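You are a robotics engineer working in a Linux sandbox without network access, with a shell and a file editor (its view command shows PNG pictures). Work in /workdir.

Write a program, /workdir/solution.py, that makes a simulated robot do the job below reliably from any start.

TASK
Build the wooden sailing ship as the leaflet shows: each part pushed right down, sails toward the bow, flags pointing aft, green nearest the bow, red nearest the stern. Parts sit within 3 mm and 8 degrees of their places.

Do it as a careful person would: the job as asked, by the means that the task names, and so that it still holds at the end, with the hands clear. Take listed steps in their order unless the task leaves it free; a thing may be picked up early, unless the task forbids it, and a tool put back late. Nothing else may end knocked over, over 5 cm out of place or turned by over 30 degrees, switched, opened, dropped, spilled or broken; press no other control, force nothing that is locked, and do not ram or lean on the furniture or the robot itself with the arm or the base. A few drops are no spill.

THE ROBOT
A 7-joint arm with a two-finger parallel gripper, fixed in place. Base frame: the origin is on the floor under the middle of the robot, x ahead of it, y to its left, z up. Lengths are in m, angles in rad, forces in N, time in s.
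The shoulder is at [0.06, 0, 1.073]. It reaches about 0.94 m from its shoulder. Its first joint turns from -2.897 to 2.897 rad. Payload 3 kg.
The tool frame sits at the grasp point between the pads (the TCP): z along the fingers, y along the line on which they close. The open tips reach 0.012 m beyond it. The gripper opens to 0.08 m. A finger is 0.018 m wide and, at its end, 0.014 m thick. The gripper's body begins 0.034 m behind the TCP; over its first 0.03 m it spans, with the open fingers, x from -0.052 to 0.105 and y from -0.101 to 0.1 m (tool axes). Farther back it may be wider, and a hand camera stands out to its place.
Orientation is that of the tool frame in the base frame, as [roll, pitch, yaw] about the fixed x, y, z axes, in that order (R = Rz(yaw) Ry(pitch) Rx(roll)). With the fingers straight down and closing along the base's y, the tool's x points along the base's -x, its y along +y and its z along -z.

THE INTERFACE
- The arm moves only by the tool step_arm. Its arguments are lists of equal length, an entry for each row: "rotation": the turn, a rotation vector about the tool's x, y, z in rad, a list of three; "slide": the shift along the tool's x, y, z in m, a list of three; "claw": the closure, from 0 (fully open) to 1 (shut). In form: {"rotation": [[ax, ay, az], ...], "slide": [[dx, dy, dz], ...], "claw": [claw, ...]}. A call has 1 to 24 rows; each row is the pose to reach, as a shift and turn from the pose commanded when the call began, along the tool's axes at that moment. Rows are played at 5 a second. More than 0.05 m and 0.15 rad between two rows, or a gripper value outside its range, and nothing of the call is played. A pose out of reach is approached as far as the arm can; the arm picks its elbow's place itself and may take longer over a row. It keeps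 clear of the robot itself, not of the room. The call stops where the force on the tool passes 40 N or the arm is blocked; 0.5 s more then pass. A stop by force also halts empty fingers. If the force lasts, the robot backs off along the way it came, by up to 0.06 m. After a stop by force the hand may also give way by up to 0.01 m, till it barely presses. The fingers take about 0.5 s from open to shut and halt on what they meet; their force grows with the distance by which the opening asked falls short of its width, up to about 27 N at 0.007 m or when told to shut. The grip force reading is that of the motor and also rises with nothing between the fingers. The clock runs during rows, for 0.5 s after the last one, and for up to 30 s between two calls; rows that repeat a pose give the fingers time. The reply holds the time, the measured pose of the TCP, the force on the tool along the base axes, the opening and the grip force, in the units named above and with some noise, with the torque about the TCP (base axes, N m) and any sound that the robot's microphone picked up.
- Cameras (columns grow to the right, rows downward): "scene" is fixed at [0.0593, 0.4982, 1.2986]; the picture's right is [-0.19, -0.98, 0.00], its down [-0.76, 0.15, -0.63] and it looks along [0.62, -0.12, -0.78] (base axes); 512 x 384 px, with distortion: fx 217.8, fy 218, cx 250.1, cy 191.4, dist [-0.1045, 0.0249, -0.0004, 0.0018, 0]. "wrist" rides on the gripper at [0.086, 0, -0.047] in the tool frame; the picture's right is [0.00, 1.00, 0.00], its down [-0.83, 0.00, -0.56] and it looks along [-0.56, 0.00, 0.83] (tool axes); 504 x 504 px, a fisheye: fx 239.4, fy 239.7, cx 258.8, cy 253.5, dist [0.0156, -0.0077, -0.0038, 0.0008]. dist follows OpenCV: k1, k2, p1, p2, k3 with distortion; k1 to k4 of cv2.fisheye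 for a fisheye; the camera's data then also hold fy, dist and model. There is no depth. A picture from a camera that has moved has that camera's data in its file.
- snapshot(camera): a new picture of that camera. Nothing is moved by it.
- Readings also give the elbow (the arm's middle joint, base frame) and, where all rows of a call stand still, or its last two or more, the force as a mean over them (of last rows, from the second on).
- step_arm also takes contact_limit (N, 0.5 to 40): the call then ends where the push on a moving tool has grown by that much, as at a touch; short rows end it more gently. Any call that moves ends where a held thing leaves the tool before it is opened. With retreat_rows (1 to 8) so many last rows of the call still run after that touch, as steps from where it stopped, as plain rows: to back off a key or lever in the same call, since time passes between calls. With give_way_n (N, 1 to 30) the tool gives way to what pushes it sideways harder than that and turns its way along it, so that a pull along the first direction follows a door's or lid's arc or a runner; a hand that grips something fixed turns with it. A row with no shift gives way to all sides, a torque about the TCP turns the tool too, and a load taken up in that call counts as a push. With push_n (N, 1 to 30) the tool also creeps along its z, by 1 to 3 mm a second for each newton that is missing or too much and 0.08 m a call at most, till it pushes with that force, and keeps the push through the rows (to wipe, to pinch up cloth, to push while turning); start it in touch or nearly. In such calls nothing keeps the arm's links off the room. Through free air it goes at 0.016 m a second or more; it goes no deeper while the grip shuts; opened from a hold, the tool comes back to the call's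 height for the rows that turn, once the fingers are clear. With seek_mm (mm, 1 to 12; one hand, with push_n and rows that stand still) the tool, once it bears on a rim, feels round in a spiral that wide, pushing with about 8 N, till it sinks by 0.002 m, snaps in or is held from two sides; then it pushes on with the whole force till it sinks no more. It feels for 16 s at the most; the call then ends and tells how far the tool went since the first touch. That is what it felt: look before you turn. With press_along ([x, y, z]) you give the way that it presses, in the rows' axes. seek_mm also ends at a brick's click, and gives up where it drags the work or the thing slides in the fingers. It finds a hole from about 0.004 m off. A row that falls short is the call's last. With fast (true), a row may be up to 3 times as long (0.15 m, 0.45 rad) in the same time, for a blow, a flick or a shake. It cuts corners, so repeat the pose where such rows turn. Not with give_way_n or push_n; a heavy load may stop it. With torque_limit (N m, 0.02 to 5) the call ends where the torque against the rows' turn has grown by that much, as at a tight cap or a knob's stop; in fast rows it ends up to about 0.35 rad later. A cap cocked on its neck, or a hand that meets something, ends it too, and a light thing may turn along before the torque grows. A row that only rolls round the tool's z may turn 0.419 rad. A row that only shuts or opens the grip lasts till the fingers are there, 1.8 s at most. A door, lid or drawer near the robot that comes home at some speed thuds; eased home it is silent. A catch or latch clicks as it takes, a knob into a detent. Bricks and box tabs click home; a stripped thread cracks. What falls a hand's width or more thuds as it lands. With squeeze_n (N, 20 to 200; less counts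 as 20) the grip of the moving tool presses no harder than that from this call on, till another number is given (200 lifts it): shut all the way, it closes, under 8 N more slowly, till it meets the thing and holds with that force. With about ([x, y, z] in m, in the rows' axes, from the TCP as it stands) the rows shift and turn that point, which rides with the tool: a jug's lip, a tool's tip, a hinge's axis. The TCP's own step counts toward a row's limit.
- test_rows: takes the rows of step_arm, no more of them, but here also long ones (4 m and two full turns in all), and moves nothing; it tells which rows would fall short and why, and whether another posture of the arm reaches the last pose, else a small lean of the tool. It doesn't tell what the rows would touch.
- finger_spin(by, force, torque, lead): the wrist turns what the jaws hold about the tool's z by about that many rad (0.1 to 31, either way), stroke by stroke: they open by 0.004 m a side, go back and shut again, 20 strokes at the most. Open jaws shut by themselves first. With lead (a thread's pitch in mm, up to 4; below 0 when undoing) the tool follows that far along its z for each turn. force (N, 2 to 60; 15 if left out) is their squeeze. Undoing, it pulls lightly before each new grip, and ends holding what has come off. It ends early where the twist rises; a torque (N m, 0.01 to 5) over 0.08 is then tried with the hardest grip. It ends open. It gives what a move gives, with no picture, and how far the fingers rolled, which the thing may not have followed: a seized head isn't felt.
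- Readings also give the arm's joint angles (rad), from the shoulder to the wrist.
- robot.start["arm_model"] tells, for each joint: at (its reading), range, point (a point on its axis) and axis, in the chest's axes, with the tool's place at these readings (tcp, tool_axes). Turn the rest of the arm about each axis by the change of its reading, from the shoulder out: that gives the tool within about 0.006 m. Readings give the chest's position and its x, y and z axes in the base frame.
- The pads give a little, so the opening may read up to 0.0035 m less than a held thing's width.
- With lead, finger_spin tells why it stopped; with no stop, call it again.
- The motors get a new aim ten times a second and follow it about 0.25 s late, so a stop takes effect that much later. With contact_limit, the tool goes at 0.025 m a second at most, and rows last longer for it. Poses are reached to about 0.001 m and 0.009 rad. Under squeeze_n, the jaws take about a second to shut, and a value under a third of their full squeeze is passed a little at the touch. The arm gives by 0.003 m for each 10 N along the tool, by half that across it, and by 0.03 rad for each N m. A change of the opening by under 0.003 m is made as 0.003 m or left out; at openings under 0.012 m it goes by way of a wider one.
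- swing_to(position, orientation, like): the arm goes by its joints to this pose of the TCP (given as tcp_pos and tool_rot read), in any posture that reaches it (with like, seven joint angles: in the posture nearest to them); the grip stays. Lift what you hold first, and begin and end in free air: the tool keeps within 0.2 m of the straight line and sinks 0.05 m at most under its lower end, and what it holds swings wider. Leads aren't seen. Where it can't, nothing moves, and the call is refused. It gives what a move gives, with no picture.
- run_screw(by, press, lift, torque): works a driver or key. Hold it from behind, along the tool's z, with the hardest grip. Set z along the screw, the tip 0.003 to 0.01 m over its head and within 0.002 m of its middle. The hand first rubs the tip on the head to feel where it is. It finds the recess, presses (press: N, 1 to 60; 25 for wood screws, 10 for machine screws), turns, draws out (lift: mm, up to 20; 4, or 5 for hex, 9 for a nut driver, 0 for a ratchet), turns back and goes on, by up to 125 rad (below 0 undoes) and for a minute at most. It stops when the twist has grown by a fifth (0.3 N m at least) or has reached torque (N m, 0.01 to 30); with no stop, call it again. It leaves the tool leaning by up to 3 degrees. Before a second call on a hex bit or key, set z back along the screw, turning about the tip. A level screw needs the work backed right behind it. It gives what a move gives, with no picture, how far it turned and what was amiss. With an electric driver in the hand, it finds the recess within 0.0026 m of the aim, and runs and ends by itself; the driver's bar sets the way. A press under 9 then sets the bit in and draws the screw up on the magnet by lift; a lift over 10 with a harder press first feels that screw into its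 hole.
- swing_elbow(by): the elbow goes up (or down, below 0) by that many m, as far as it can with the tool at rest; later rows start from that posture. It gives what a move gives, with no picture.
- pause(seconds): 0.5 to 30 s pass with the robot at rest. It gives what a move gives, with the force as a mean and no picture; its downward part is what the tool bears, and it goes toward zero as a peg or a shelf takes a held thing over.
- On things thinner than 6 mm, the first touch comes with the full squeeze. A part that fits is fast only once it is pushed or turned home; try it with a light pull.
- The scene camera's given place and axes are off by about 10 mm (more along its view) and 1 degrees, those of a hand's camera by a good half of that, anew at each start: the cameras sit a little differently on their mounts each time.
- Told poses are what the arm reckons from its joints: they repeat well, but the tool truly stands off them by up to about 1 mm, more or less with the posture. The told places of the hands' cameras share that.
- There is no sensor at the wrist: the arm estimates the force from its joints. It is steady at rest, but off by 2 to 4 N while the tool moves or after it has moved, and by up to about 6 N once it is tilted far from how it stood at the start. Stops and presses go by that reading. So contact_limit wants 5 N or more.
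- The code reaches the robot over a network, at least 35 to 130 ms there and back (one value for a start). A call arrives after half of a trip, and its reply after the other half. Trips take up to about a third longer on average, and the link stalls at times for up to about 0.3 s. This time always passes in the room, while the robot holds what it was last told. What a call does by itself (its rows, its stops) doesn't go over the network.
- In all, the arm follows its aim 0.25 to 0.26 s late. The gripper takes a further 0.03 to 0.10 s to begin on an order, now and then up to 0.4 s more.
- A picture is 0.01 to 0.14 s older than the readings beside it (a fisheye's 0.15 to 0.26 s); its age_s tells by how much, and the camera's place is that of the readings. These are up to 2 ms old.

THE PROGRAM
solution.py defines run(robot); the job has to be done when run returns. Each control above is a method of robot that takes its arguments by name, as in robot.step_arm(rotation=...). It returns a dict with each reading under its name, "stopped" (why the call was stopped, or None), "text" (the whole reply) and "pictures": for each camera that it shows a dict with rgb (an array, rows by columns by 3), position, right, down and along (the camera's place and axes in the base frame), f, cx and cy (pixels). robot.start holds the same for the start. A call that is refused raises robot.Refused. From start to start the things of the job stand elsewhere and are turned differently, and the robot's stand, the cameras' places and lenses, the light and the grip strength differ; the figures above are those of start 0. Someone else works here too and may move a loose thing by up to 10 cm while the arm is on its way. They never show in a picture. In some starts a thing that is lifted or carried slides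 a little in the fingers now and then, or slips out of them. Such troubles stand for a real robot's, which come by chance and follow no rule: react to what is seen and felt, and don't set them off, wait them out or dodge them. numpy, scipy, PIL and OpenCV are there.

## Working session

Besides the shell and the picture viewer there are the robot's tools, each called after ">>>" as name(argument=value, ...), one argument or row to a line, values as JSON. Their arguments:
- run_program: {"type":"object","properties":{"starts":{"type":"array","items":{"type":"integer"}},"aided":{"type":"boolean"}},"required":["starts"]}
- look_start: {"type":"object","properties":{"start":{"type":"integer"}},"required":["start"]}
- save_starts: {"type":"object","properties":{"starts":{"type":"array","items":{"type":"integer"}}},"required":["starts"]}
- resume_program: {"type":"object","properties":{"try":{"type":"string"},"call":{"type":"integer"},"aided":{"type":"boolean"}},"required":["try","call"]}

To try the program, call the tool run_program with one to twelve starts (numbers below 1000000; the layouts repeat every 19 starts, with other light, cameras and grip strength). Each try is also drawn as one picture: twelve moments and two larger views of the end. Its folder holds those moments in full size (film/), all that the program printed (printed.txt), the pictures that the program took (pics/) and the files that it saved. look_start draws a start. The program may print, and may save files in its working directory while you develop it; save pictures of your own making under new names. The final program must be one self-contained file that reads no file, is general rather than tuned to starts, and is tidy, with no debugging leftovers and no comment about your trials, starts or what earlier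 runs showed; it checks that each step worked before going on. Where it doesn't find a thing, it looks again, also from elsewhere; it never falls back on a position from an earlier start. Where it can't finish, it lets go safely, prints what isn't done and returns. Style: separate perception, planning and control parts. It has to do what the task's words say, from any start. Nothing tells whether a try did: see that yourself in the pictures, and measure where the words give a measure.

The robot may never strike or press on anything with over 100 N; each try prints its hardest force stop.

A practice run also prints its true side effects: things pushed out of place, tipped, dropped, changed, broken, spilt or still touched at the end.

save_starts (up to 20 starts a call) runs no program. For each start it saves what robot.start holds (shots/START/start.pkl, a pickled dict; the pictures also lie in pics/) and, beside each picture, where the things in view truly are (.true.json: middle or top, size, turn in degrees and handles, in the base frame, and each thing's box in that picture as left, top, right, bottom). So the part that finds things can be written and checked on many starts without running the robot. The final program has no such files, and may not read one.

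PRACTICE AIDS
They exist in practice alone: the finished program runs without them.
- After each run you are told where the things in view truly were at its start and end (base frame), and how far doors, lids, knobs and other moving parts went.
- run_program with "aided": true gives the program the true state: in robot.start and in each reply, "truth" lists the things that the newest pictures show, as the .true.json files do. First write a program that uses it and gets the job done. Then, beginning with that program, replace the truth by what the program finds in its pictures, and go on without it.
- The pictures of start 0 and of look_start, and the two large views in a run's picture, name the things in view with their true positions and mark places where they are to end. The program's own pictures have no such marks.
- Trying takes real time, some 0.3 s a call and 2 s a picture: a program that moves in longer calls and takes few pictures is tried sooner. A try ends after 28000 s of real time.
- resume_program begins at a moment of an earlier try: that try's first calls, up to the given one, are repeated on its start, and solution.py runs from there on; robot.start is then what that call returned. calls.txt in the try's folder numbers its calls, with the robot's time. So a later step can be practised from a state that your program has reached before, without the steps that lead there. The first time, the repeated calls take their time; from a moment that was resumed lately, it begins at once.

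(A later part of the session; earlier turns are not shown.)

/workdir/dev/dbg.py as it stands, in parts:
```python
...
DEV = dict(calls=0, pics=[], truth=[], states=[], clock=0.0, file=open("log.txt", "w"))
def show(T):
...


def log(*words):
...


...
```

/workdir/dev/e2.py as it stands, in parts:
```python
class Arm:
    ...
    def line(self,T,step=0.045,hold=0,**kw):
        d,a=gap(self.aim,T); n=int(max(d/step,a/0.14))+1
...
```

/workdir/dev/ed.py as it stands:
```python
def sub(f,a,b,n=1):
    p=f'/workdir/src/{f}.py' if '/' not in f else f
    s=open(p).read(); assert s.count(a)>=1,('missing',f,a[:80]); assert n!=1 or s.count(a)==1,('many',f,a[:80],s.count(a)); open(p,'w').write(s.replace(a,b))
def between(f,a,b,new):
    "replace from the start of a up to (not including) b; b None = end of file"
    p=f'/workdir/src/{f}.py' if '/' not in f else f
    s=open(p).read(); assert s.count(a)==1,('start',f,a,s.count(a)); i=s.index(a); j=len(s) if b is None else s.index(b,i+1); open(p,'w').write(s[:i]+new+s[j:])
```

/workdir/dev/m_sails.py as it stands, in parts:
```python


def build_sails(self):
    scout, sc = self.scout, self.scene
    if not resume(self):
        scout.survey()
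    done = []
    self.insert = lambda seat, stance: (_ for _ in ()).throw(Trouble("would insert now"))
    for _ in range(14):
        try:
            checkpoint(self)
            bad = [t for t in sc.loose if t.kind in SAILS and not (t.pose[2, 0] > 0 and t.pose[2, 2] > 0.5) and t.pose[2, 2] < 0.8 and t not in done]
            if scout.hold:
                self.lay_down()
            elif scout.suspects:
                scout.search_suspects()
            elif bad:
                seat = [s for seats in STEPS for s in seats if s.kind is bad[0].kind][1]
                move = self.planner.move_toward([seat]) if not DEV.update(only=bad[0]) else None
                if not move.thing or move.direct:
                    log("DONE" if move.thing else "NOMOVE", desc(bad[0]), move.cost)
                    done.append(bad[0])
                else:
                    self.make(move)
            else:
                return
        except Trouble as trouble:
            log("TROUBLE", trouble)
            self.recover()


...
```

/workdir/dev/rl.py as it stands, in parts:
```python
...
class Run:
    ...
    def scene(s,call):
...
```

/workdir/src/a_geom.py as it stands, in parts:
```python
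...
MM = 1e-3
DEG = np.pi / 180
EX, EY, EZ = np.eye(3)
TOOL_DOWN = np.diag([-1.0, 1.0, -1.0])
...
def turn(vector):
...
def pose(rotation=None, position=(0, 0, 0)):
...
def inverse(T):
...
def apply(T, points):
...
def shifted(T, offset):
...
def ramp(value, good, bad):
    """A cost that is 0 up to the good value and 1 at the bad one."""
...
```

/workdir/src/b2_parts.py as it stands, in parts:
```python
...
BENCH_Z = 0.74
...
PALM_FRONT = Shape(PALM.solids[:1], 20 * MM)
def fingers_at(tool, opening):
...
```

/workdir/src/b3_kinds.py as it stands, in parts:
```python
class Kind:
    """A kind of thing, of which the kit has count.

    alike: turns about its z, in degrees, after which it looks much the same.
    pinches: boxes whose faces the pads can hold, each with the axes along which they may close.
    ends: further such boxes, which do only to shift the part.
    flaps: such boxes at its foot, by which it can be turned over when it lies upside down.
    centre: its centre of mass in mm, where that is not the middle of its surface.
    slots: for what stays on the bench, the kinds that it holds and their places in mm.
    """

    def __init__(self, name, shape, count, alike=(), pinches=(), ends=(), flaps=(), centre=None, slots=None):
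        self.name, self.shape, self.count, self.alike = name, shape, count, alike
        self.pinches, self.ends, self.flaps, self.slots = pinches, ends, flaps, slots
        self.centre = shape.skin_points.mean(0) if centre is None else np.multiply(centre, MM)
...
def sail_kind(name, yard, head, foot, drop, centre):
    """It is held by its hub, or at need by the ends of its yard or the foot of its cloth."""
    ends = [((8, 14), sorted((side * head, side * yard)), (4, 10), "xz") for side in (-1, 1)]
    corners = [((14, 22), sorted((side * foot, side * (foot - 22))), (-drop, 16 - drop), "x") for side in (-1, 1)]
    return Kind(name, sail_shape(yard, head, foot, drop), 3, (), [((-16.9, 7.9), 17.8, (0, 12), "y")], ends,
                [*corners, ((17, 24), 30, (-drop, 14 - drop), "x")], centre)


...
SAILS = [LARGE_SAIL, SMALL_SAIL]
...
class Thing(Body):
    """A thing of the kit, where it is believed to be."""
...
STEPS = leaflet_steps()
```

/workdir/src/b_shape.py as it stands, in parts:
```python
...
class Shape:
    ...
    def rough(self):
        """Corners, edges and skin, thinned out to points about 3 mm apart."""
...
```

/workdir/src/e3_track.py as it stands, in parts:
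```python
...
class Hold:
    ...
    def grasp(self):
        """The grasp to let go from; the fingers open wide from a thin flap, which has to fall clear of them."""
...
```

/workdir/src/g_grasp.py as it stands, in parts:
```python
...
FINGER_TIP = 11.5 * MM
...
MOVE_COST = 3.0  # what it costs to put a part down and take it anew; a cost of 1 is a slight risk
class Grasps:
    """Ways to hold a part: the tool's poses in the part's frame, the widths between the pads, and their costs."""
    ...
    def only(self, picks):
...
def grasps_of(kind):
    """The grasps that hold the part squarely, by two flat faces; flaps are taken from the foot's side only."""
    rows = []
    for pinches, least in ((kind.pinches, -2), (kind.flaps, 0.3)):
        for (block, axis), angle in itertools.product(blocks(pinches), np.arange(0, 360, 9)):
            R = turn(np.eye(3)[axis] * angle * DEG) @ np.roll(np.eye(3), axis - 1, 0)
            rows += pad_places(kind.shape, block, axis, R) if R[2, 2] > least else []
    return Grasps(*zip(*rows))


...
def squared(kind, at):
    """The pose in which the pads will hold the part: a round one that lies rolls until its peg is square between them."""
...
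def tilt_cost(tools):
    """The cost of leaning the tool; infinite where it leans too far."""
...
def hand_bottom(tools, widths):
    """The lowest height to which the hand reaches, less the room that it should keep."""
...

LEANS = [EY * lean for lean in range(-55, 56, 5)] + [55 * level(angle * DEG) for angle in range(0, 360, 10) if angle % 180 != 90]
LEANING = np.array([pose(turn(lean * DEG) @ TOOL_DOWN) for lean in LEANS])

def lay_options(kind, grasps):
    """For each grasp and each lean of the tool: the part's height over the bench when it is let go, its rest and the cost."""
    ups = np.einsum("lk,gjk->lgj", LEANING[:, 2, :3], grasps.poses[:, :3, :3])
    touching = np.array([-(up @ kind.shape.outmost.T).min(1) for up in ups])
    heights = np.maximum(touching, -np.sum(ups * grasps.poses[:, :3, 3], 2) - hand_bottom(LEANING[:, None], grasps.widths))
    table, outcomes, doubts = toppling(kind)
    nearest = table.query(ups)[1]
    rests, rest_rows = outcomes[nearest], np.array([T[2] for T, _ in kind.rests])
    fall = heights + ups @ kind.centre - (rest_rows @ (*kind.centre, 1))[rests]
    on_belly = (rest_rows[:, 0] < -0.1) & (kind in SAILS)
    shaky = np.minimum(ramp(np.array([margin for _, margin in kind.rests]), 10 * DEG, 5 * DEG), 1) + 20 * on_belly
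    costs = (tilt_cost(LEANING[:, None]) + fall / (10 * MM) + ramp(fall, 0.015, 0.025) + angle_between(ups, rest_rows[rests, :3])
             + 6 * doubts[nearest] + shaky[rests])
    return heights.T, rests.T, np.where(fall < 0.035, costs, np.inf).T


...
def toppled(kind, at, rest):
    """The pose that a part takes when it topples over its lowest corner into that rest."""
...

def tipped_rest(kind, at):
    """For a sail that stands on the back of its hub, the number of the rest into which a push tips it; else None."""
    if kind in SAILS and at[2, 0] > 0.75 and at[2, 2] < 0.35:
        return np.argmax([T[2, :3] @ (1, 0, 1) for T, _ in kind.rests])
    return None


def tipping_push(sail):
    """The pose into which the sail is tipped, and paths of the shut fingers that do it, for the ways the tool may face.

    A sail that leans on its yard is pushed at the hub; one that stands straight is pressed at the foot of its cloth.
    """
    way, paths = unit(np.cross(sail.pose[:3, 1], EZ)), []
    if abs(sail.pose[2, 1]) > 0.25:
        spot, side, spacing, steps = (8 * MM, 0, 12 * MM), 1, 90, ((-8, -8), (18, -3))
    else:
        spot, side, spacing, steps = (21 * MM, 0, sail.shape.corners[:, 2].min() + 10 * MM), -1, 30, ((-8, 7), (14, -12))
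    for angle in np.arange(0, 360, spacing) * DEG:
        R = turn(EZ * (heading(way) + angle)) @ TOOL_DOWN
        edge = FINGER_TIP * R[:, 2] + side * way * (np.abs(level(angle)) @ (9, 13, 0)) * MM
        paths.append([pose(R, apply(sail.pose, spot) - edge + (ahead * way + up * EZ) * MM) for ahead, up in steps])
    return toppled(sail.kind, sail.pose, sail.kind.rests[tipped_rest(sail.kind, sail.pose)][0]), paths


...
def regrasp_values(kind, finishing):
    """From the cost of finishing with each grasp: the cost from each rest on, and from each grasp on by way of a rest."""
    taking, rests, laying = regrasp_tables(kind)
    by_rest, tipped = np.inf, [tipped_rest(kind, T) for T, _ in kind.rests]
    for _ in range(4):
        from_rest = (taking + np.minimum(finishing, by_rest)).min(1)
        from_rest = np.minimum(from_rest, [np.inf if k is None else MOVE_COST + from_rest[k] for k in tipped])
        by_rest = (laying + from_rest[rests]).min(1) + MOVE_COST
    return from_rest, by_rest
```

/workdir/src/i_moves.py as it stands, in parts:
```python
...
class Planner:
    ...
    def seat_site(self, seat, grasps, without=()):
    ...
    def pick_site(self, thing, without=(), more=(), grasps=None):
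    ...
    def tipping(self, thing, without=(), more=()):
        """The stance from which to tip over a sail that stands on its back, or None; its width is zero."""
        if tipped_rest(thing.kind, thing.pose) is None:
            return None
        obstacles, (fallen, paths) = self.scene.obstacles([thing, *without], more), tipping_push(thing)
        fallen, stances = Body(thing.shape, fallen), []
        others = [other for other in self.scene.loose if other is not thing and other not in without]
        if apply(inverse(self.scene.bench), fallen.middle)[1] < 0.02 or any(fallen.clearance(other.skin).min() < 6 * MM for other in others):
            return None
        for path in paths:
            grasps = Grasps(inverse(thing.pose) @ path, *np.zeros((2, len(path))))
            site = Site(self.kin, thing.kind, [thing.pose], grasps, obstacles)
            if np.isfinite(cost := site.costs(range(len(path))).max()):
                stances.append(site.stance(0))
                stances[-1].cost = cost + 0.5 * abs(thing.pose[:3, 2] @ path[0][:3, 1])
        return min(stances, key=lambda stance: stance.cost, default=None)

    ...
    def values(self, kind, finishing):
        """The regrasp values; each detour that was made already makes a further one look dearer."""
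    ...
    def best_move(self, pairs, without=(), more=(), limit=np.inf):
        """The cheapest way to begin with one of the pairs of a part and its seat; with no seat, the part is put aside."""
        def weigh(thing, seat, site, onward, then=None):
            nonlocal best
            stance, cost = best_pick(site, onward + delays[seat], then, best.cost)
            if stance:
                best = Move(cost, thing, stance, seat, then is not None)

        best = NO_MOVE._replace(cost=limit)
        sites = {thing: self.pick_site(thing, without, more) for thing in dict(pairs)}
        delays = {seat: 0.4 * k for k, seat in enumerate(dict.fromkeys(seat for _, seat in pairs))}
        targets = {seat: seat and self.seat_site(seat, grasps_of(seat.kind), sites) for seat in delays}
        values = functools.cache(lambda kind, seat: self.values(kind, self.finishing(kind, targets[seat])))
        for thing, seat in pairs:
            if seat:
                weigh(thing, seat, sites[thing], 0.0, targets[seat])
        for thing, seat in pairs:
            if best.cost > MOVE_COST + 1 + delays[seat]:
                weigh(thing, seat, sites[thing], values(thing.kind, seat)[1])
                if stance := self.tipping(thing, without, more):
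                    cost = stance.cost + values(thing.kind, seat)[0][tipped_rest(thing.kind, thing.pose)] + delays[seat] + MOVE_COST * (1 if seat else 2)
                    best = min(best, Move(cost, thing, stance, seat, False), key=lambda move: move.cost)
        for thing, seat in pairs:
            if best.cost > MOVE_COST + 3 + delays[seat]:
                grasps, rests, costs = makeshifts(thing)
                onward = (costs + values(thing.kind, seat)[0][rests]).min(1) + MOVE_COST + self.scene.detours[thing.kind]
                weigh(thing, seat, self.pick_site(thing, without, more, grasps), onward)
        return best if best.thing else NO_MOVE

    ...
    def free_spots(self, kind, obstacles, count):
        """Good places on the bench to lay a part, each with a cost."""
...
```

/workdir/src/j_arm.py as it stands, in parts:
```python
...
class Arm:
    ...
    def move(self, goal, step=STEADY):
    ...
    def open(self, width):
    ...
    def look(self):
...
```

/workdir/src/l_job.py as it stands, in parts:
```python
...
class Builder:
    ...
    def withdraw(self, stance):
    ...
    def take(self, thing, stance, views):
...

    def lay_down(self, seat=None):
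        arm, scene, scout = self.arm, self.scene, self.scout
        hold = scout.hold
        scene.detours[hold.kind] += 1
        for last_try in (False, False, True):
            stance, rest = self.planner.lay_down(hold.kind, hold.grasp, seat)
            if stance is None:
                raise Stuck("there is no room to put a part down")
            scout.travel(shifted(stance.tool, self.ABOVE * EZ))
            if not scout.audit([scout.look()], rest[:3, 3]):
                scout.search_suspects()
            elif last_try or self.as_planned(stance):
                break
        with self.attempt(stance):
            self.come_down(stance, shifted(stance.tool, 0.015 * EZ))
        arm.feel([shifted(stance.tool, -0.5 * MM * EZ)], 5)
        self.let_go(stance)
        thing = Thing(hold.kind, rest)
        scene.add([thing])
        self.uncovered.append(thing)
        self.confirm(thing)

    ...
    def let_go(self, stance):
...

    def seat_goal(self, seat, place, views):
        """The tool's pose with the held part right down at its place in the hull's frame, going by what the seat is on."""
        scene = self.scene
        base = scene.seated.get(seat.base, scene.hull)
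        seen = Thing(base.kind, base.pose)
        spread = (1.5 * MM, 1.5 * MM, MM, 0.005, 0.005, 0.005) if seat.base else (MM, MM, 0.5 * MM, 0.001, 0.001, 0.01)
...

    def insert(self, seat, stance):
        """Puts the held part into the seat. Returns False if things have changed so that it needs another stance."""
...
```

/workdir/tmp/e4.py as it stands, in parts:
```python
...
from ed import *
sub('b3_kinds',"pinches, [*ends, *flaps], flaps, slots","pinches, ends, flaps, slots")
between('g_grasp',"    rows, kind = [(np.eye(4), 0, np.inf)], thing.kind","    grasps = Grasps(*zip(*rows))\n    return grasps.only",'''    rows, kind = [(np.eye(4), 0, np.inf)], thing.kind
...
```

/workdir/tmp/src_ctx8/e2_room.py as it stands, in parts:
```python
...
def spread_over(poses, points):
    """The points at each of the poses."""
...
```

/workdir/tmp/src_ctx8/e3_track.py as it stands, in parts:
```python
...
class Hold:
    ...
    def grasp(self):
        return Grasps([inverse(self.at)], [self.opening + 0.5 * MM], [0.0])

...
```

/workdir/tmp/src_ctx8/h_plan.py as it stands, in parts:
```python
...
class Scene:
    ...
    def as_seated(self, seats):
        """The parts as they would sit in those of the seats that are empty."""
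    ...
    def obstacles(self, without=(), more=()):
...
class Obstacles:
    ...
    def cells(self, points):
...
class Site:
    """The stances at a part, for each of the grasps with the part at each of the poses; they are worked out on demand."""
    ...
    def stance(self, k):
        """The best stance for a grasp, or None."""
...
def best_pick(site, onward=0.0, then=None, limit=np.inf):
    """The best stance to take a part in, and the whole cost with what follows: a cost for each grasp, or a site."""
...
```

```bash
cd /workdir && cat src/e3_track.py; cat dev/dbg.py | head -120; sed -n 113,121p src/b2_parts.py
```

```text
# =============================================================================
# Perception: keeping track of things that are known
# =============================================================================

def share_in_view(body, view, others):
    points = body.skin[:80]
    shown = view.shows(points)
    for other in others:
        shown &= ~other.hides(view.eye, points)
    return shown.mean()


def at_rest(thing):
    """The nearest pose in which the part can stay on the bench or in a rack, or None if there is none near."""
    slots = {place[2] for rack in RACKS for kind, place in rack.slots if kind is thing.kind}
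    rests = [T for T, _ in thing.kind.rests] + [pose(None, EZ * height * MM) for height in slots]
    poses = [at_rest_about(thing.pose, rest, thing.kind.centre) for rest in rests]
    misfits = [max(apart / (5 * MM), angle / (9 * DEG)) for apart, angle in (gap(at, thing.pose) for at in poses)]
    return poses[np.argmin(misfits)] if min(misfits) < 1 else None


def refitted(thing, views, others, rng=None):
    """The part as the views show it, at rest if that fits them. With rng, other turns and places nearby are tried too."""
    others = [other for other in others if other is not thing]
    best = settle(Thing(thing.kind, thing.pose), views, others, spread=(3 * MM,) * 3 + (0.08,) * 3)
    if rng:
        variant = best_variant(thing, views, others, rng, 2 if best.merit > 0.55 else 12)
        best = variant if variant.merit > best.merit + 0.03 else best
    if (rest := at_rest(best)) is not None:
        resting = settle(Thing(thing.kind, rest), views, others, (3, 2), (2 * MM, 2 * MM, 0.5 * MM, 0.003, 0.003, 0.1))
        best = resting if resting.merit > best.merit - 0.05 else best
    return best


class Hold:
    """A part between the pads; at is its pose in the tool's frame.

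    One picture hardly tells how far away a part is. Its outline is therefore traced while its pose is known,
    and later pictures are only compared with that.
    """

    def __init__(self, thing, view):
        self.kind, self.opening, self.at = thing.kind, view.opening, inverse(view.tool) @ thing.pose
        self.merits, self.sure = [], False
        self.trace(view)

    @property
    def grasp(self):
        """The grasp to let go from; the fingers open wide from a thin flap, which has to fall clear of them."""
        return Grasps([inverse(self.at)], [self.opening + 0.5 * MM if self.opening > 6 * MM else 0.036], [0.0])

    @property
    def square(self):
        """Whether the part is known to lie flat between the pads."""
        return self.sure and any(gap(at, self.at)[1] < 4 * DEG for at in self.pinched(self.kind.pinches))

    def body(self, tool=np.eye(4)):
        return Thing(self.kind, tool @ self.at)

    def pinched(self, pinches):
        """The poses that the part takes if the pads come to lie flat on one of the pinches."""
        for block, axis in blocks(pinches):
            side, middle = self.at[:3, axis] * np.sign(self.at[1, axis]), block.mean(1)
            if side[1] > 0.6 and abs(np.ptp(block[axis]) - self.opening - 0.5 * MM) < 2.5 * MM:
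                flat = nudged(self.at, np.r_[0, 0, 0, turn_vector(aligning(side, EY))], apply(self.at, middle))
                yield shifted(flat, -EY * apply(flat, middle))

    def trace(self, view):
        body = self.body(view.tool)
        match = EdgeMatch(view, body, [], 2)
        world, gradient, offset, weight = match.terms(1.2)
        plain = weight > 0.4 * match.weight
        world += gradient * (offset / np.sum(gradient ** 2, 1))[:, None]
        self.points, self.tangents = apply(inverse(body.pose), world[plain]), match.tangents[plain]

    def traced_edges(self, view, body, _):
        shown = view.shows(apply(body.pose, self.points))
        return self.points[shown], self.tangents[shown]

    def tracked(self, at, view, spread, frame, reaches=(3, 2)):
        """The part with its traced outline fitted to the view, beginning at this pose between the pads."""
        thing = Thing(self.kind, view.tool @ at)
        thing.merit = fit(thing, [view], [], reaches, spread, view.tool @ frame, self.traced_edges)
        return thing

    def pinch(self, view, others):
        """Finds how the part came to lie as the fingers shut."""
        self.opening = view.opening
        flat = list(self.pinched(self.kind.pinches))
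        seen = [self.tracked(at, view, (0.7 * MM, 0.5 * MM, 0.7 * MM, 0.003, 0.02, 0.003), np.eye(4))
                for at in flat if gap(at, self.at)[1] < 8 * DEG]
        if not seen or seen[0].merit < 0.45:
            seen = [settle(Thing(self.kind, view.tool @ at), [view], others, spread=(MM, MM, MM, 0.05, 0.05, 0.1), frame=view.tool)
                    for at in (*flat, *self.pinched(self.kind.ends), self.at)]
        best = max(seen, key=lambda thing: thing.merit)
        log("  pinch %.2f open %.1f" % (best.merit, self.opening / MM), len(seen), show(inverse(view.tool) @ best.pose @ inverse(self.at)))  #DBG
        self.at, self.sure = inverse(view.tool) @ best.pose, best.merit > 0.45
        self.trace(view)

    def follow(self, view):
        """Looks whether the part has slid or turned between the pads."""
        down = unit(-view.tool[2, :3] * (1, 0, 1))
        frame, spread = pose(aligning(EZ, down)), (0.5 * MM, 0.1 * MM, 3 * MM, 0.001, 0.1, 0.001)
        stayed = self.tracked(self.at, view, (1e-6,) * 6, frame, (2,))
        slid = self.tracked(self.at, view, spread, frame)
        if slid.merit < 0.7:
            step = 3 * MM / (self.kind.shape.radius + np.linalg.norm(self.body().middle))
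            starts = [nudged(self.at, np.r_[down * way * MM, EY * angle], np.zeros(3))
                      for way in range(-6, 13, 3) for angle in np.r_[-np.arange(step, 0.4, step), np.arange(0, 0.4, step)]]
            tried = sorted((self.tracked(at, view, spread, frame, (4,)) for at in starts), key=lambda thing: -thing.merit)
            tried = [self.tracked(inverse(view.tool) @ thing.pose, view, spread, frame) for thing in tried[:4]]
            slid = max(slid, *tried, key=lambda thing: thing.merit - 8 * gap(thing.pose, stayed.pose)[0] - 0.3 * gap(thing.pose, stayed.pose)[1])
        if slid.merit > max(1.3 * stayed.merit, 0.3) + 0.1:
            log("  SLID %.2f %.2f" % (stayed.merit, slid.merit), show(inverse(view.tool) @ slid.pose @ inverse(self.at)), off_truth(slid))  #DBG
            self.at = inverse(view.tool) @ slid.pose
        self.merits.append(max(stayed.merit, slid.merit))

import resource, os, pickle, time, traceback
np.set_printoptions(suppress=True, linewidth=200)
DEV = dict(calls=0, pics=[], truth=[], states=[], clock=0.0, file=open("log.txt", "w"))


def show(T):
    return "[%s|%s]" % (" ".join("%.1f" % x for x in T[:3, 3] * 1e3), " ".join("%.1f" % x for x in turn_vector(T[:3, :3]) / DEG))


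def log(*words):
    print("%4.0f c%d p%d" % (DEV["clock"], DEV["calls"], len(DEV["pics"])), *words, file=DEV["file"], flush=True)


def desc(f):
    a, r = np.degrees(np.arctan2(-f.pose[2, 0], f.pose[2, 2])), np.degrees(np.arcsin(np.clip(f.pose[2, 1], -1, 1)))
    return f.kind.name + ("" if abs(a) + abs(r) < 8 else " a%d r%d" % (a, r)) + "@%.0f,%.0f" % tuple(f.middle[:2] * 1e3)


def sound(reply):
    DEV["clock"] = reply.get("time_s", DEV["clock"])
    for line in reply["text"].split("\n"):
        if any(w in line for w in ("sound", "heard", "short", "thud", "click")):
            log("  SAYS", line[:200])


def keep(arm, reply):
    DEV["truth"] = reply.get("truth") or []
    DEV["pics"].append(dict(call=DEV["calls"], tool=arm.tool, opening=arm.opening, truth=DEV["truth"], joints=arm.joints))


def off_truth(thing):
    same = [t for t in DEV["truth"] if thing.kind.name in t["name"]]
    if not same:
        return ""
    t = min(same, key=lambda t: np.linalg.norm(thing.middle - t["centre"]))
    if np.linalg.norm(thing.middle - t["centre"]) > 0.04:
        return "T?"
    return "T(%s) y%.0f t%s/%.0f" % (" ".join("%.0f" % x for x in (np.array(t["centre"]) - thing.middle) * 1e3), (t["yaw"] - heading(thing.pose[:3, 0]) / DEG + 180) % 360 - 180, t["tilt"], np.arccos(min(1, thing.pose[2, 2])) / DEG)


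class Counted:
    def __init__(self, robot):
        self.robot, self.start, self.Refused = robot, robot.start, robot.Refused

    def __getattr__(self, name):
        def call(**kw):
            reply = getattr(self.robot, name)(**kw)
            DEV["calls"] += 1
            return reply
        return call


def checkpoint(b):
    sc = b.scene
    if sc.hull is None:
        return
    pack = lambda things: [(t.kind.name, t.pose) for t in things]
    DEV["states"].append(dict(call=DEV["calls"], bench=sc.bench, hull=sc.hull.pose, things=pack(sc.fixtures + sc.loose), clutter=sc.clutter, failures=list(sc.failures),
                              seated={s.name: t.pose for s, t in sc.seated.items()}, mount_error=View.mount_error, mount=b.arm.mount, aim=b.arm.aim, closure=b.arm.closure,
                              suspects=list(b.scout.suspects), holding=bool(b.scout.hold)))
    pickle.dump(dict(states=DEV["states"], pics=DEV["pics"], start=DEV["start"]), open("state.pkl", "wb"))
    DEV.setdefault("t0", os.path.getmtime("state.pkl"))
    if os.path.getmtime("state.pkl") - DEV["t0"] > 60 * LIMIT and not DEV.get("over"):
        DEV["over"] = True
        raise Stuck("the practice time is over")


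import fcntl


def gated(function):
    def call(*a, **k):
        while True:
            for n in range(3):
                f = open("/tmp/gate%d" % n, "w")
                try:
                    fcntl.flock(f, fcntl.LOCK_EX | fcntl.LOCK_NB)
                except OSError:
                    f.close()
                    continue
                try:
                    return function(*a, **k)
                finally:
                    f.close()
            import select
            select.select([], [], [], 2)
    return call


Scout.discover = gated(Scout.discover)


def resume(b):
    if RESUME is None:
        return False
    s, sc = RESUME["state"], b.scene
    kinds = {k.name: k for k in RACKS + PARTS + [LEAFLET]}
    sc.bench, sc.hull, sc.failures = s["bench"], Thing(HULL, s["hull"]), s["failures"]
    sc.add([Thing(kinds[n], p) for n, p in s["things"]])
    sc.clutter = s["clutter"]
    sc.seated.update({seat: Thing(seat.kind, s["seated"][seat.name]) for seats in STEPS for seat in seats if seat.name in s["seated"]})
    sc.ever_filled.update(sc.seated)
    View.mount_error, b.arm.mount, b.arm.aim, b.arm.closure, b.scout.suspects = s["mount_error"], s["mount"], s["aim"], s["closure"], s["suspects"]
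    return True


real_run = run


def run(robot):
    robot = Counted(robot)
    if RESUME is not None:
        robot.start = {**RESUME["start"], **{k: v for k, v in robot.start.items() if k != "pictures"}, "arm_model": RESUME["start"]["arm_model"]}
        DEV["calls"] = RESUME["state"]["call"]
    DEV["start"] = {k: v for k, v in robot.start.items() if k != "pictures"}
    DEV["start"]["pictures"] = {"wrist": {k: v for k, v in robot.start["pictures"]["wrist"].items() if k != "rgb"}}
    log(os.getcwd(), os.cpu_count(), os.path.exists("/workdir/src"))
    try:
def palm_shape():
    """The gripper's body, its camera and the wrist's last link."""
    return Shape([Solid([rectangle(-21, 21, -102, 102, -34), rectangle(-32, 32, -104, 104, -108)], GREY),
                  box((-53, -25), 38, (-82, -44), DARK), box((70, 106), 40, (-84, -60), DARK),
                  Solid([rectangle(70, 106, -20, 20, -60), rectangle(78, 97, -20, 20, -47)], DARK),
                  Solid([rectangle(74, 80, -8, 8, -62), rectangle(25, 80, -8, 8, -100)], DARK),
                  rod((0, 0, -108), (0, 0, -165), 46, GREY), box(66, (-95, 98), (-152, -108), GREY)], 10 * MM)
```

```bash
cd /workdir && grep -n "^LEANS\|^LEANING" tmp/src_ctx8/g_grasp.py; cat src/a_geom.py | sed -n 1,96p; cat dev/t_plan.py
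```

```text
135:LEANING = np.array([pose(turn(EY * angle * DEG) @ TOOL_DOWN) for angle in range(-55, 56, 5)])
import collections
import contextlib
import functools
import itertools

import cv2
import numpy as np
from scipy import ndimage
from scipy.spatial import ConvexHull, cKDTree
from scipy.spatial.transform import Rotation

# =============================================================================
# Geometry. Poses are 4 x 4 matrices, lengths are in metres.
# =============================================================================

MM = 1e-3
DEG = np.pi / 180
EX, EY, EZ = np.eye(3)
TOOL_DOWN = np.diag([-1.0, 1.0, -1.0])


def unit(v):
    v = np.asarray(v, float)
    return v / (np.linalg.norm(v, axis=-1, keepdims=True) + 1e-12)


def turn(vector):
    return Rotation.from_rotvec(vector).as_matrix()


def turn_vector(matrix):
    return Rotation.from_matrix(matrix).as_rotvec()


def pose(rotation=None, position=(0, 0, 0)):
    T = np.eye(4)
    if rotation is not None:
        T[:3, :3] = rotation
    T[:3, 3] = position
    return T


def inverse(T):
    return np.linalg.inv(T)


def apply(T, points):
    return np.asarray(points) @ T[:3, :3].T + T[:3, 3]


def shifted(T, offset):
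    return pose(T[:3, :3], T[:3, 3] + offset)


def nudged(T, twist, pivot=None):
    """T shifted by twist[:3] and turned by twist[3:] about pivot, all in the outer frame."""
    pivot = T[:3, 3] if pivot is None else pivot
    R = turn(twist[3:])
    return pose(R @ T[:3, :3], R @ (T[:3, 3] - pivot) + pivot + twist[:3])


def gap(A, B):
    """Distance and angle between two poses."""
    return np.linalg.norm(A[:3, 3] - B[:3, 3]), np.linalg.norm(turn_vector(A[:3, :3].T @ B[:3, :3]))


def between(A, B, share):
    spin = turn_vector(B[:3, :3] @ A[:3, :3].T)
    return nudged(A, share * np.r_[B[:3, 3] - A[:3, 3], spin])


def heading(v):
    return np.arctan2(v[1], v[0])


def level(angle):
    return np.array([np.cos(angle), np.sin(angle), 0.0])


def angle_between(a, b):
    return np.arccos(np.clip(np.sum(unit(a) * unit(b), axis=-1), -1, 1))


def ramp(value, good, bad):
    """A cost that is 0 up to the good value and 1 at the bad one."""
    return np.maximum((value - good) / (bad - good), 0) ** 2


def aligning(a, b):
    """The smallest rotation that takes direction a to direction b."""
    axis = np.cross(unit(a), unit(b))
    if np.linalg.norm(axis) < 1e-8:
        axis = np.cross(a, EY if abs(unit(a)[1]) < 0.9 else EX)
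    return turn(unit(axis) * angle_between(a, b))


import sys; sys.path.insert(0,'/workdir/dev')
from data import *
def scene_of(k):
    seed,k=divmod(k,19)
    m,h,b,l=pickle.load(open('/workdir/dev/room.pkl','rb'))[k]
    sc=Scene(); sc.bench=b; sc.hull=Thing(HULL,h); F=found(k)
    sc.clutter=pickle.load(open(f'/workdir/tmp/clutter_{k}.pkl','rb')); sc.add([Thing(LEAFLET,l)]+F)
    for f in sc.loose:
        if f.pose[2,2]>0.99 and abs(f.lowest-.74)<.004: f.pose=upright(f.pose)
    if seed:
        rng=np.random.default_rng(seed*19+k); free=[f for f in sc.loose if f.pose[2,2]>0.99 and abs(f.lowest-.74)<.004]
        for attempt in range(200):
            a,b2=rng.choice(len(free),2); A,B=free[a],free[b2]; old=A.pose,B.pose; pa,pb=A.middle,B.middle
            for f,p in ((A,pb),(B,pa)):
                R=turn(EZ*rng.uniform(0,7)); f.pose=pose(R,(*(p-R@f.shape.middle)[:2],f.pose[2,3]))
            if any(o.clearance(apply(f.pose,f.shape.rough)).min()<0.012 for f in (A,B) for o in neighbours(f,sc.things,0.02)): B.pose=old[1]; A.pose=old[0]
    r,s=RUN[k]; st=pickle.load(open(f'/workdir/runs/{r:03d}_start{s}/views.pkl','rb'))['start']
    return sc,Planner(Kinematics(st),sc)
def desc(f):
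    a,r=np.degrees(np.arctan2(-f.pose[2,0],f.pose[2,2])),np.degrees(np.arcsin(np.clip(f.pose[2,1],-1,1)))
    return f.kind.name+('' if abs(a)+abs(r)<8 else ' a%d r%d'%(a,r))
HOOK=HOOK2=None
def simulate(k):
    sc,P=scene_of(k); t=time.time(); out=[]; n=0
    for step in STEPS:
        prepared=False
        for it in range(14):
            seats=[s for s in step if s not in sc.seated]
            if not seats: break
            sc.caution=1.0; t1=time.time(); m=NO_MOVE if prepared else P.precaution(seats); tag='pre'
            if not m.thing: m=P.move_toward(seats); tag='aside'; out+=['TIGHT']*(sc.caution<1); prepared=True
            if not m.thing and HOOK: HOOK(sc,P,seats)
            if not m.thing: out.append('FAIL '+seats[0].name+str([desc(f) for f in sc.loose if f.kind is seats[0].kind])); sc.loose=[f for f in sc.loose if f.kind is not seats[0].kind]; break
            f=m.thing; d=desc(f); n+=1
            if m.direct:
                sc.remove(f); sc.fill(m.seat,Thing(f.kind,P.seat_poses(m.seat)[0]))
                if m.cost>3.5: out.append('%s direct %.1f'%(d,m.cost))
            elif m.stance.width==0:
                f.pose=tipping_push(f)[0]; out.append('nudge %s %.1f'%(d,m.cost))
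            else:
                sc.remove(f); sc.detours[f.kind]+=1; g=m.stance.grasp; st,at=P.lay_down(f.kind,Grasps(g.poses,[0.036],[0]) if f.kind in SAILS and g.widths[0]<0.017 else g,m.seat)
                if st is None:
                    out.append('NOLAY '+d)
                    if HOOK2: HOOK2(sc,P,m)
                    continue
                f.pose=at; sc.add([f]); out.append('%s %s w%.0f->%s %.1f t%.0f'%('regrasp' if m.seat else tag,d,m.stance.width*1e3,desc(f)[len(f.kind.name):],m.cost,time.time()-t1))
        for s in step: sc.seated.setdefault(s,Thing(s.kind,P.seat_poses(s)[0]))
    print(k,'t%.0f'%(time.time()-t),n,'; '.join(out),flush=True)
if __name__=='__main__':
  for k in eval(sys.argv[1]): simulate(k)
```

```bash
cd /workdir && cp -r src tmp/src_ctx9 && python - <<'E'
import sys; sys.path.insert(0,'dev')
from ed import *
sub('b3_kinds','''    corners = [((14, 22), sorted((side * foot, side * (foot - 22))), (-drop, 16 - drop), "x") for side in (-1, 1)]
''','')
sub('b3_kinds','[*corners, ((17, 24), 30, (-drop, 14 - drop), "x")], centre)','[((17, 24), 24, (-drop, 15 - drop), "x")], centre)')
sub('b3_kinds','by which it can be turned over when','by which it can be rolled over when')
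sub('e3_track','''        """The grasp to let go from; the fingers open wide from a thin flap, which has to fall clear of them."""
        return Grasps([inverse(self.at)], [self.opening + 0.5 * MM if self.opening > 6 * MM else 0.036], [0.0])''','''        return Grasps([inverse(self.at)], [self.opening + 0.5 * MM], [0.0])''')
sub('g_grasp','(kind.flaps, 0.3))','(kind.flaps, 0.94))')
between('g_grasp','LEANS = [','def lay_options','''LEANING = np.array([pose(turn(EY * angle * DEG) @ TOOL_DOWN) for angle in range(-55, 56, 5)])


''')
sub('g_grasp','''    return heights.T, rests.T, np.where(fall < 0.035, costs, np.inf).T
''','''    costs[fall > 0.035] = np.inf
    flaps = by_flap(kind, grasps)
    rests[:, flaps], costs[:, flaps] = leaning_rest(kind), 1.0
    return heights.T, rests.T, costs.T
''')
between('g_grasp','def tipped_rest','def tipping_push','''def leaning_rest(kind):
    """The number of the rest in which a sail leans back on its foot and its hub; from there it is easily taken."""
    return np.argmax([T[2, :3] @ (1, 0, 1) for T, _ in kind.rests])


def on_its_back(kind, at):
    """Whether the part is a sail that stands on the back of its hub, from where a push tips it into its leaning rest."""
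    return kind in SAILS and at[2, 0] > 0.75 and at[2, 2] < 0.35


def by_flap(kind, grasps):
    """Which of the grasps hold a sail by the foot of its cloth, as is needed to roll it over."""
    return (kind in SAILS) & (grasps.poses[:, 2, 3] < -15 * MM) & (grasps.poses[:, 2, 2] > 0.9)


HUB_EDGE = np.array([-16.9, 0, 12]) * MM
ON_HUB_EDGE = pose(turn(EY * 220 * DEG)) @ pose(None, -HUB_EDGE)


def rolling_path(grasp):
    """The tool's poses and openings that roll over a sail which is held by its flap and stands on the edge of its hub.

    The fingers open step by step, while the tip of the one on the cloth's front leads it round the edge.
    """
    held, path = grasp.poses[0], [(grasp.poses[0], grasp.widths[0], 0)]
    front = np.sign(held[0, 1]) * EY / 2
    tip = apply(held, front * grasp.widths[0] + FINGER_TIP * EZ) - HUB_EDGE
    for angle, width in zip(np.multiply((9, 22, 36, 50, 64), DEG), np.multiply((14, 24, 36, 46, 46), MM)):
        R = turn(EY * -angle / 3) @ held[:3, :3]
        path.append((pose(R, HUB_EDGE + turn(EY * angle) @ tip - R @ (front * width + FINGER_TIP * EZ)), width, 0))
    return Grasps(*zip(*path))


''')
sub('g_grasp','sail.kind.rests[tipped_rest(sail.kind, sail.pose)][0]','sail.kind.rests[leaning_rest(sail.kind)][0]')
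sub('g_grasp','''    by_rest, tipped = np.inf, [tipped_rest(kind, T) for T, _ in kind.rests]
''','''    by_rest, tipping = np.inf, np.where([on_its_back(kind, T) for T, _ in kind.rests], MOVE_COST, np.inf)
''')
sub('g_grasp','''        from_rest = np.minimum(from_rest, [np.inf if k is None else MOVE_COST + from_rest[k] for k in tipped])
''','''        from_rest = np.minimum(from_rest, tipping + from_rest[leaning_rest(kind)])
''')
sub('i_moves','if tipped_rest(thing.kind, thing.pose) is None:','if not on_its_back(thing.kind, thing.pose):')
sub('i_moves','[0][tipped_rest(thing.kind, thing.pose)]','[0][leaning_rest(thing.kind)]')
between('i_moves','    def lay_down(self',None,'''    def releases(self, kind, grasp, from_rest):
        """A few good ways to let the held part go: its pose over the bench, its rest and the cost; and the grasps that they take."""
        if by_flap(kind, grasp)[0]:
            return [(ON_HUB_EDGE, leaning_rest(kind), 0)], rolling_path(grasp).only([0, -1])
        heights, rests, costs = (table[0] for table in lay_options(kind, grasp))
        totals = np.minimum(costs, 30) + np.minimum(from_rest[rests], 20) * (1 + self.scene.detours[kind] / 4)
        leans = {*np.argsort(totals)[:2], *(np.argmin(totals + weight * tilt_cost(LEANING)) for weight in (1, 3, 10, 1000))}
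        return [(pose(LEANING[k, :3, :3] @ grasp.poses[0, :3, :3].T, heights[k] * EZ), rests[k], totals[k] - tilt_cost(LEANING[k]))
                for k in leans], grasp

    def lay_down(self, kind, grasp, seat=None):
        """The stance in which to lay the held part on the bench, and the pose to which it should come; it is meant for the seat."""
        finishing = self.finishing(kind, seat and self.seat_site(seat, grasps_of(kind)))
        from_rest, by_rest = self.values(kind, finishing)
        releases, grasps = self.releases(kind, grasp, from_rest)
        coming = self.scene.as_seated(itertools.chain(*STEPS) if seat is None else [])
        crowd = self.scene.obstacles(more=coming)
        floor_plan, options = crowd.floor_plan(MM), []
        for (spot, cost), (release, rest, then), yaw in itertools.product(self.free_spots(kind, crowd, 6), releases, range(0, 360, 30)):
            at = pose(turn(EZ * yaw * DEG)) @ release
            at = shifted(at, (*(spot - apply(at, kind.centre))[:2], BENCH_Z + 0.1 * MM))
            fallen = toppled(kind, at, kind.rests[rest][0])
            room = floor_plan[crowd.cells(spread_over(np.array([at, fallen]), kind.shape.rough[::6]))].min()
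            options.append((at, fallen, rest, cost + then + ramp(room, 0.035, 0.016) + 20 * (room < 8 * MM)))
        site = Site(self.kin, kind, [at for at, *_ in options], grasps, self.scene.obstacles())
        costs = site.costs(range(len(grasps))).max(1) + [cost for *_, cost in options]
        best, least = (None, None), np.inf
        for k in np.argsort(costs)[:40]:
            if costs[k] < least - 0.3:
                _, fallen, rest, _ = options[k]
                thing = Thing(kind, squared(kind, fallen))
                onward = best_pick(self.pick_site(thing, more=coming), np.minimum(finishing, by_rest), limit=from_rest[rest] + 4)[1]
                if stance := self.tipping(thing, more=coming):
                    onward = min(onward, stance.cost + MOVE_COST + from_rest[leaning_rest(kind)])
                cost = costs[k] + np.clip(np.nan_to_num(onward - min(from_rest[rest], 20)), 0, 5)
                if cost < least:
                    best, least = (site.stances[k, 0], thing.pose), cost
        return best
''')
sub('l_job','''        self.let_go(stance)
        thing = Thing(hold.kind, rest)''','''        if by_flap(hold.kind, stance.grasp)[0]:
            self.roll_over(stance)
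        else:
            self.let_go(stance)
        thing = Thing(hold.kind, rest)''')
sub('l_job','''    def seat_goal(self''','''    def roll_over(self, stance):
        """Lets go of a sail that stands on the edge of its hub, and leads it over into its leaning rest."""
        arm, path = self.arm, rolling_path(stance.grasp)
        sail = arm.tool @ inverse(path.poses[0])
        log("  rolling", show(inverse(stance.part) @ sail), arm.reply["force"])  #DBG
        self.scout.hold = None
        self.scout.suspects.append(sail[:3, 3])
        for at, width in zip(path.poses[1:], path.widths[1:]):
            arm.open(width)
            arm.move(sail @ at, arm.SLOW)
            if DEV.get("film"): arm.look(); log("  roll", [(t["tilt"], t["centre"]) for t in DEV["truth"] if "sail" in t["name"] and np.linalg.norm(t["centre"] - sail[:3, 3]) < 0.08], arm.reply["force"] if "force" in arm.reply else "")  #DBG
        self.withdraw(stance)
        self.scout.suspects.pop()

    def seat_goal(self''')
sub('dev/t_plan.py','Grasps(g.poses,[0.036],[0]) if f.kind in SAILS and g.widths[0]<0.017 else g','Grasps(g.poses,[0.004],[0]) if by_flap(f.kind,g)[0] else g')
sub('dev/m_sails.py','    done = []\n','    done = []\n    DEV["film"] = True\n')
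E
grep -n "tipped_rest\|LEANS" src/*.py dev/*.py | head; (OMP_NUM_THREADS=1 python dev/t_plan.py "[1,2,12]" & OMP_NUM_THREADS=1 python dev/t_plan.py "[15,17,5]"; wait) 2>&1 | cut -c1-700
```

```text
1 t49 23 regrasp helm w19-> 6.9 t11; regrasp large sail a-165 r8 w7-> a-50 r0 7.2 t5; regrasp small sail a-43 r0 w18-> a-43 r0 6.1 t5
2 t45 24 regrasp lifeboat w63-> 4.7 t11; regrasp helm w11-> 4.4 t5; regrasp small sail a-179 r0 w7-> a-43 r0 6.7 t5; regrasp small sail a178 r0 w7-> a-43 r0 6.8 t3; yellow flag direct 3.7
15 t119 28 regrasp helm w25-> 5.1 t7; pre topmast w8-> 10.3 t35; pre red flag w27-> 6.7 t27; regrasp cannon w32-> 5.3 t5; regrasp large sail a-179 r0 w7-> a-50 r0 7.0 t4; large sail a-50 r0 direct 4.2; regrasp small sail a-179 r0 w7-> a-43 r0 6.8 t5; regrasp small sail a-42 r0 w29-> a-43 r0 8.7 t5; regrasp green flag w15-> 5.5 t5
12 t71 26 aside large sail w18-> a-50 r0 6.9 t5; regrasp cannon w31-> 5.0 t9; regrasp cannon w24-> 7.1 t13; regrasp large sail a179 r0 w27-> a-179 r-2 14.1 t10; regrasp large sail a-179 r-2 w7-> a-50 r0 8.0 t4; topmast direct 15.2; small sail a-43 r0 direct 3.9; regrasp small sail a-42 r0 w18-> a-43 r0 7.7 t7
17 t119 28 aside large sail w18-> a-50 r0 6.4 t9; regrasp cannon w35-> 4.8 t6; regrasp cannon w27-> 5.7 t6; pre topmast w8-> 4.1 t42; regrasp large sail a-50 r0 w18-> a-50 r0 6.1 t8; large sail a-50 r0 direct 3.7; TIGHT; regrasp large sail a-51 r0 w18-> a-50 r0 15.0 t12; large sail a-50 r0 direct 5.5; regrasp small sail a-178 r0 w7-> a-43 r0 7.4 t4; regrasp green flag w27-> 5.3 t7
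5 t49 22 helm direct 5.8; regrasp lifeboat w39-> 5.0 t6; nudge small sail a-90 r32 5.0; yellow flag direct 4.7; green flag direct 6.6
```

```bash
cd /workdir && cat > tmp/q20.py <<'E'
import sys; sys.path.insert(0,'/workdir/dev')
from t_plan import *
img=np.full((2*330,6*260,3),255,np.uint8)
for row,kind in enumerate(SAILS):
    g=grasps_of(kind); ks=np.where(by_flap(kind,g))[0]; k=ks[g.costs[ks].argmin()]
    print(len(ks),g.poses[k].round(4),g.costs[ks].min(),sorted(set((g.poses[ks,2,3]*1e3).round())))
    path=rolling_path(Grasps([g.poses[k]],[0.004],[0]))
    for i,(T,w,a) in enumerate(zip(path.poses,path.widths,(0,9,22,36,50,64))):
        S=pose(turn(EY*a*DEG))@ON_HUB_EDGE; tool=ON_HUB_EDGE@T
        px=lambda p:(np.c_[p[:,0]*1800+100+260*i,300+330*row-p[:,2]*1800]).astype(int)
        cv2.line(img,(260*i,300+330*row),(260*i+255,300+330*row),(0,0,0))
        for pts,c in [(apply(S,kind.shape.rough[abs(kind.shape.rough[:,1])<.012]),(0,100,200))]+[(apply(f.pose,f.shape.rough),(200,0,0)) for f in fingers_at(tool,w)]+[(apply(tool,PALM_FRONT.rough),(120,120,120))]:
            for p in px(pts): cv2.circle(img,tuple(p),1,c,-1)
        print(round(w*1e3),round((hand_bottom(shifted(tool,BENCH_Z*EZ),w)-BENCH_Z)*1e3,1),end='; ')
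cv2.imwrite('tmp/a.png',img)
E
OMP_NUM_THREADS=1 python tmp/q20.py
```

```text
144 [[ 0.      1.      0.      0.0205]
 [-1.      0.      0.     -0.    ]
 [ 0.      0.      1.     -0.032 ]
 [ 0.      0.      0.      1.    ]] 0.7180076986208487 [np.float64(-46.0), np.float64(-44.0), np.float64(-43.0), np.float64(-42.0), np.float64(-41.0), np.float64(-40.0), np.float64(-39.0), np.float64(-38.0), np.float64(-37.0), np.float64(-36.0), np.float64(-35.0), np.float64(-34.0), np.float64(-33.0), np.float64(-32.0), np.float64(-31.0)]
4 13.2; 14 16.8; 24 21.8; 36 19.3; 46 12.7; 46 8.5; 148 [[ 0.      1.      0.      0.0205]
 [-1.      0.      0.     -0.    ]
 [ 0.      0.      1.     -0.023 ]
 [ 0.      0.      0.      1.    ]] 0.7180076986208488 [np.float64(-37.0), np.float64(-36.0), np.float64(-35.0), np.float64(-34.0), np.float64(-33.0), np.float64(-32.0), np.float64(-31.0), np.float64(-30.0), np.float64(-29.0), np.float64(-28.0), np.float64(-27.0), np.float64(-26.0), np.float64(-25.0), np.float64(-24.0), np.float64(-23.0)]
4 6.4; 14 10.9; 24 17.6; 36 17.1; 46 12.7; 46 10.7; 
```

View /workdir/tmp/a.png

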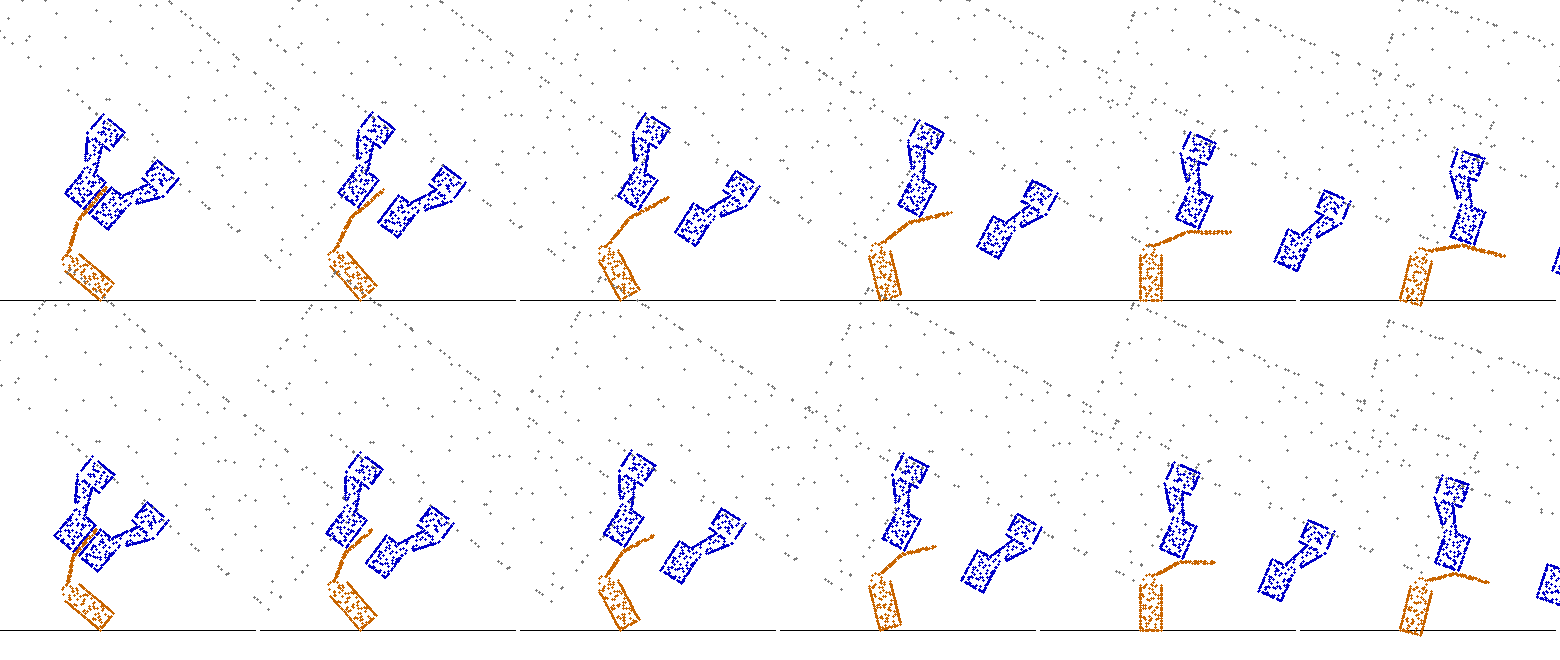

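```bash
cd /workdir && MODE=sails LIMIT=25 python dev/build.py
```

```text
2941 lines
```

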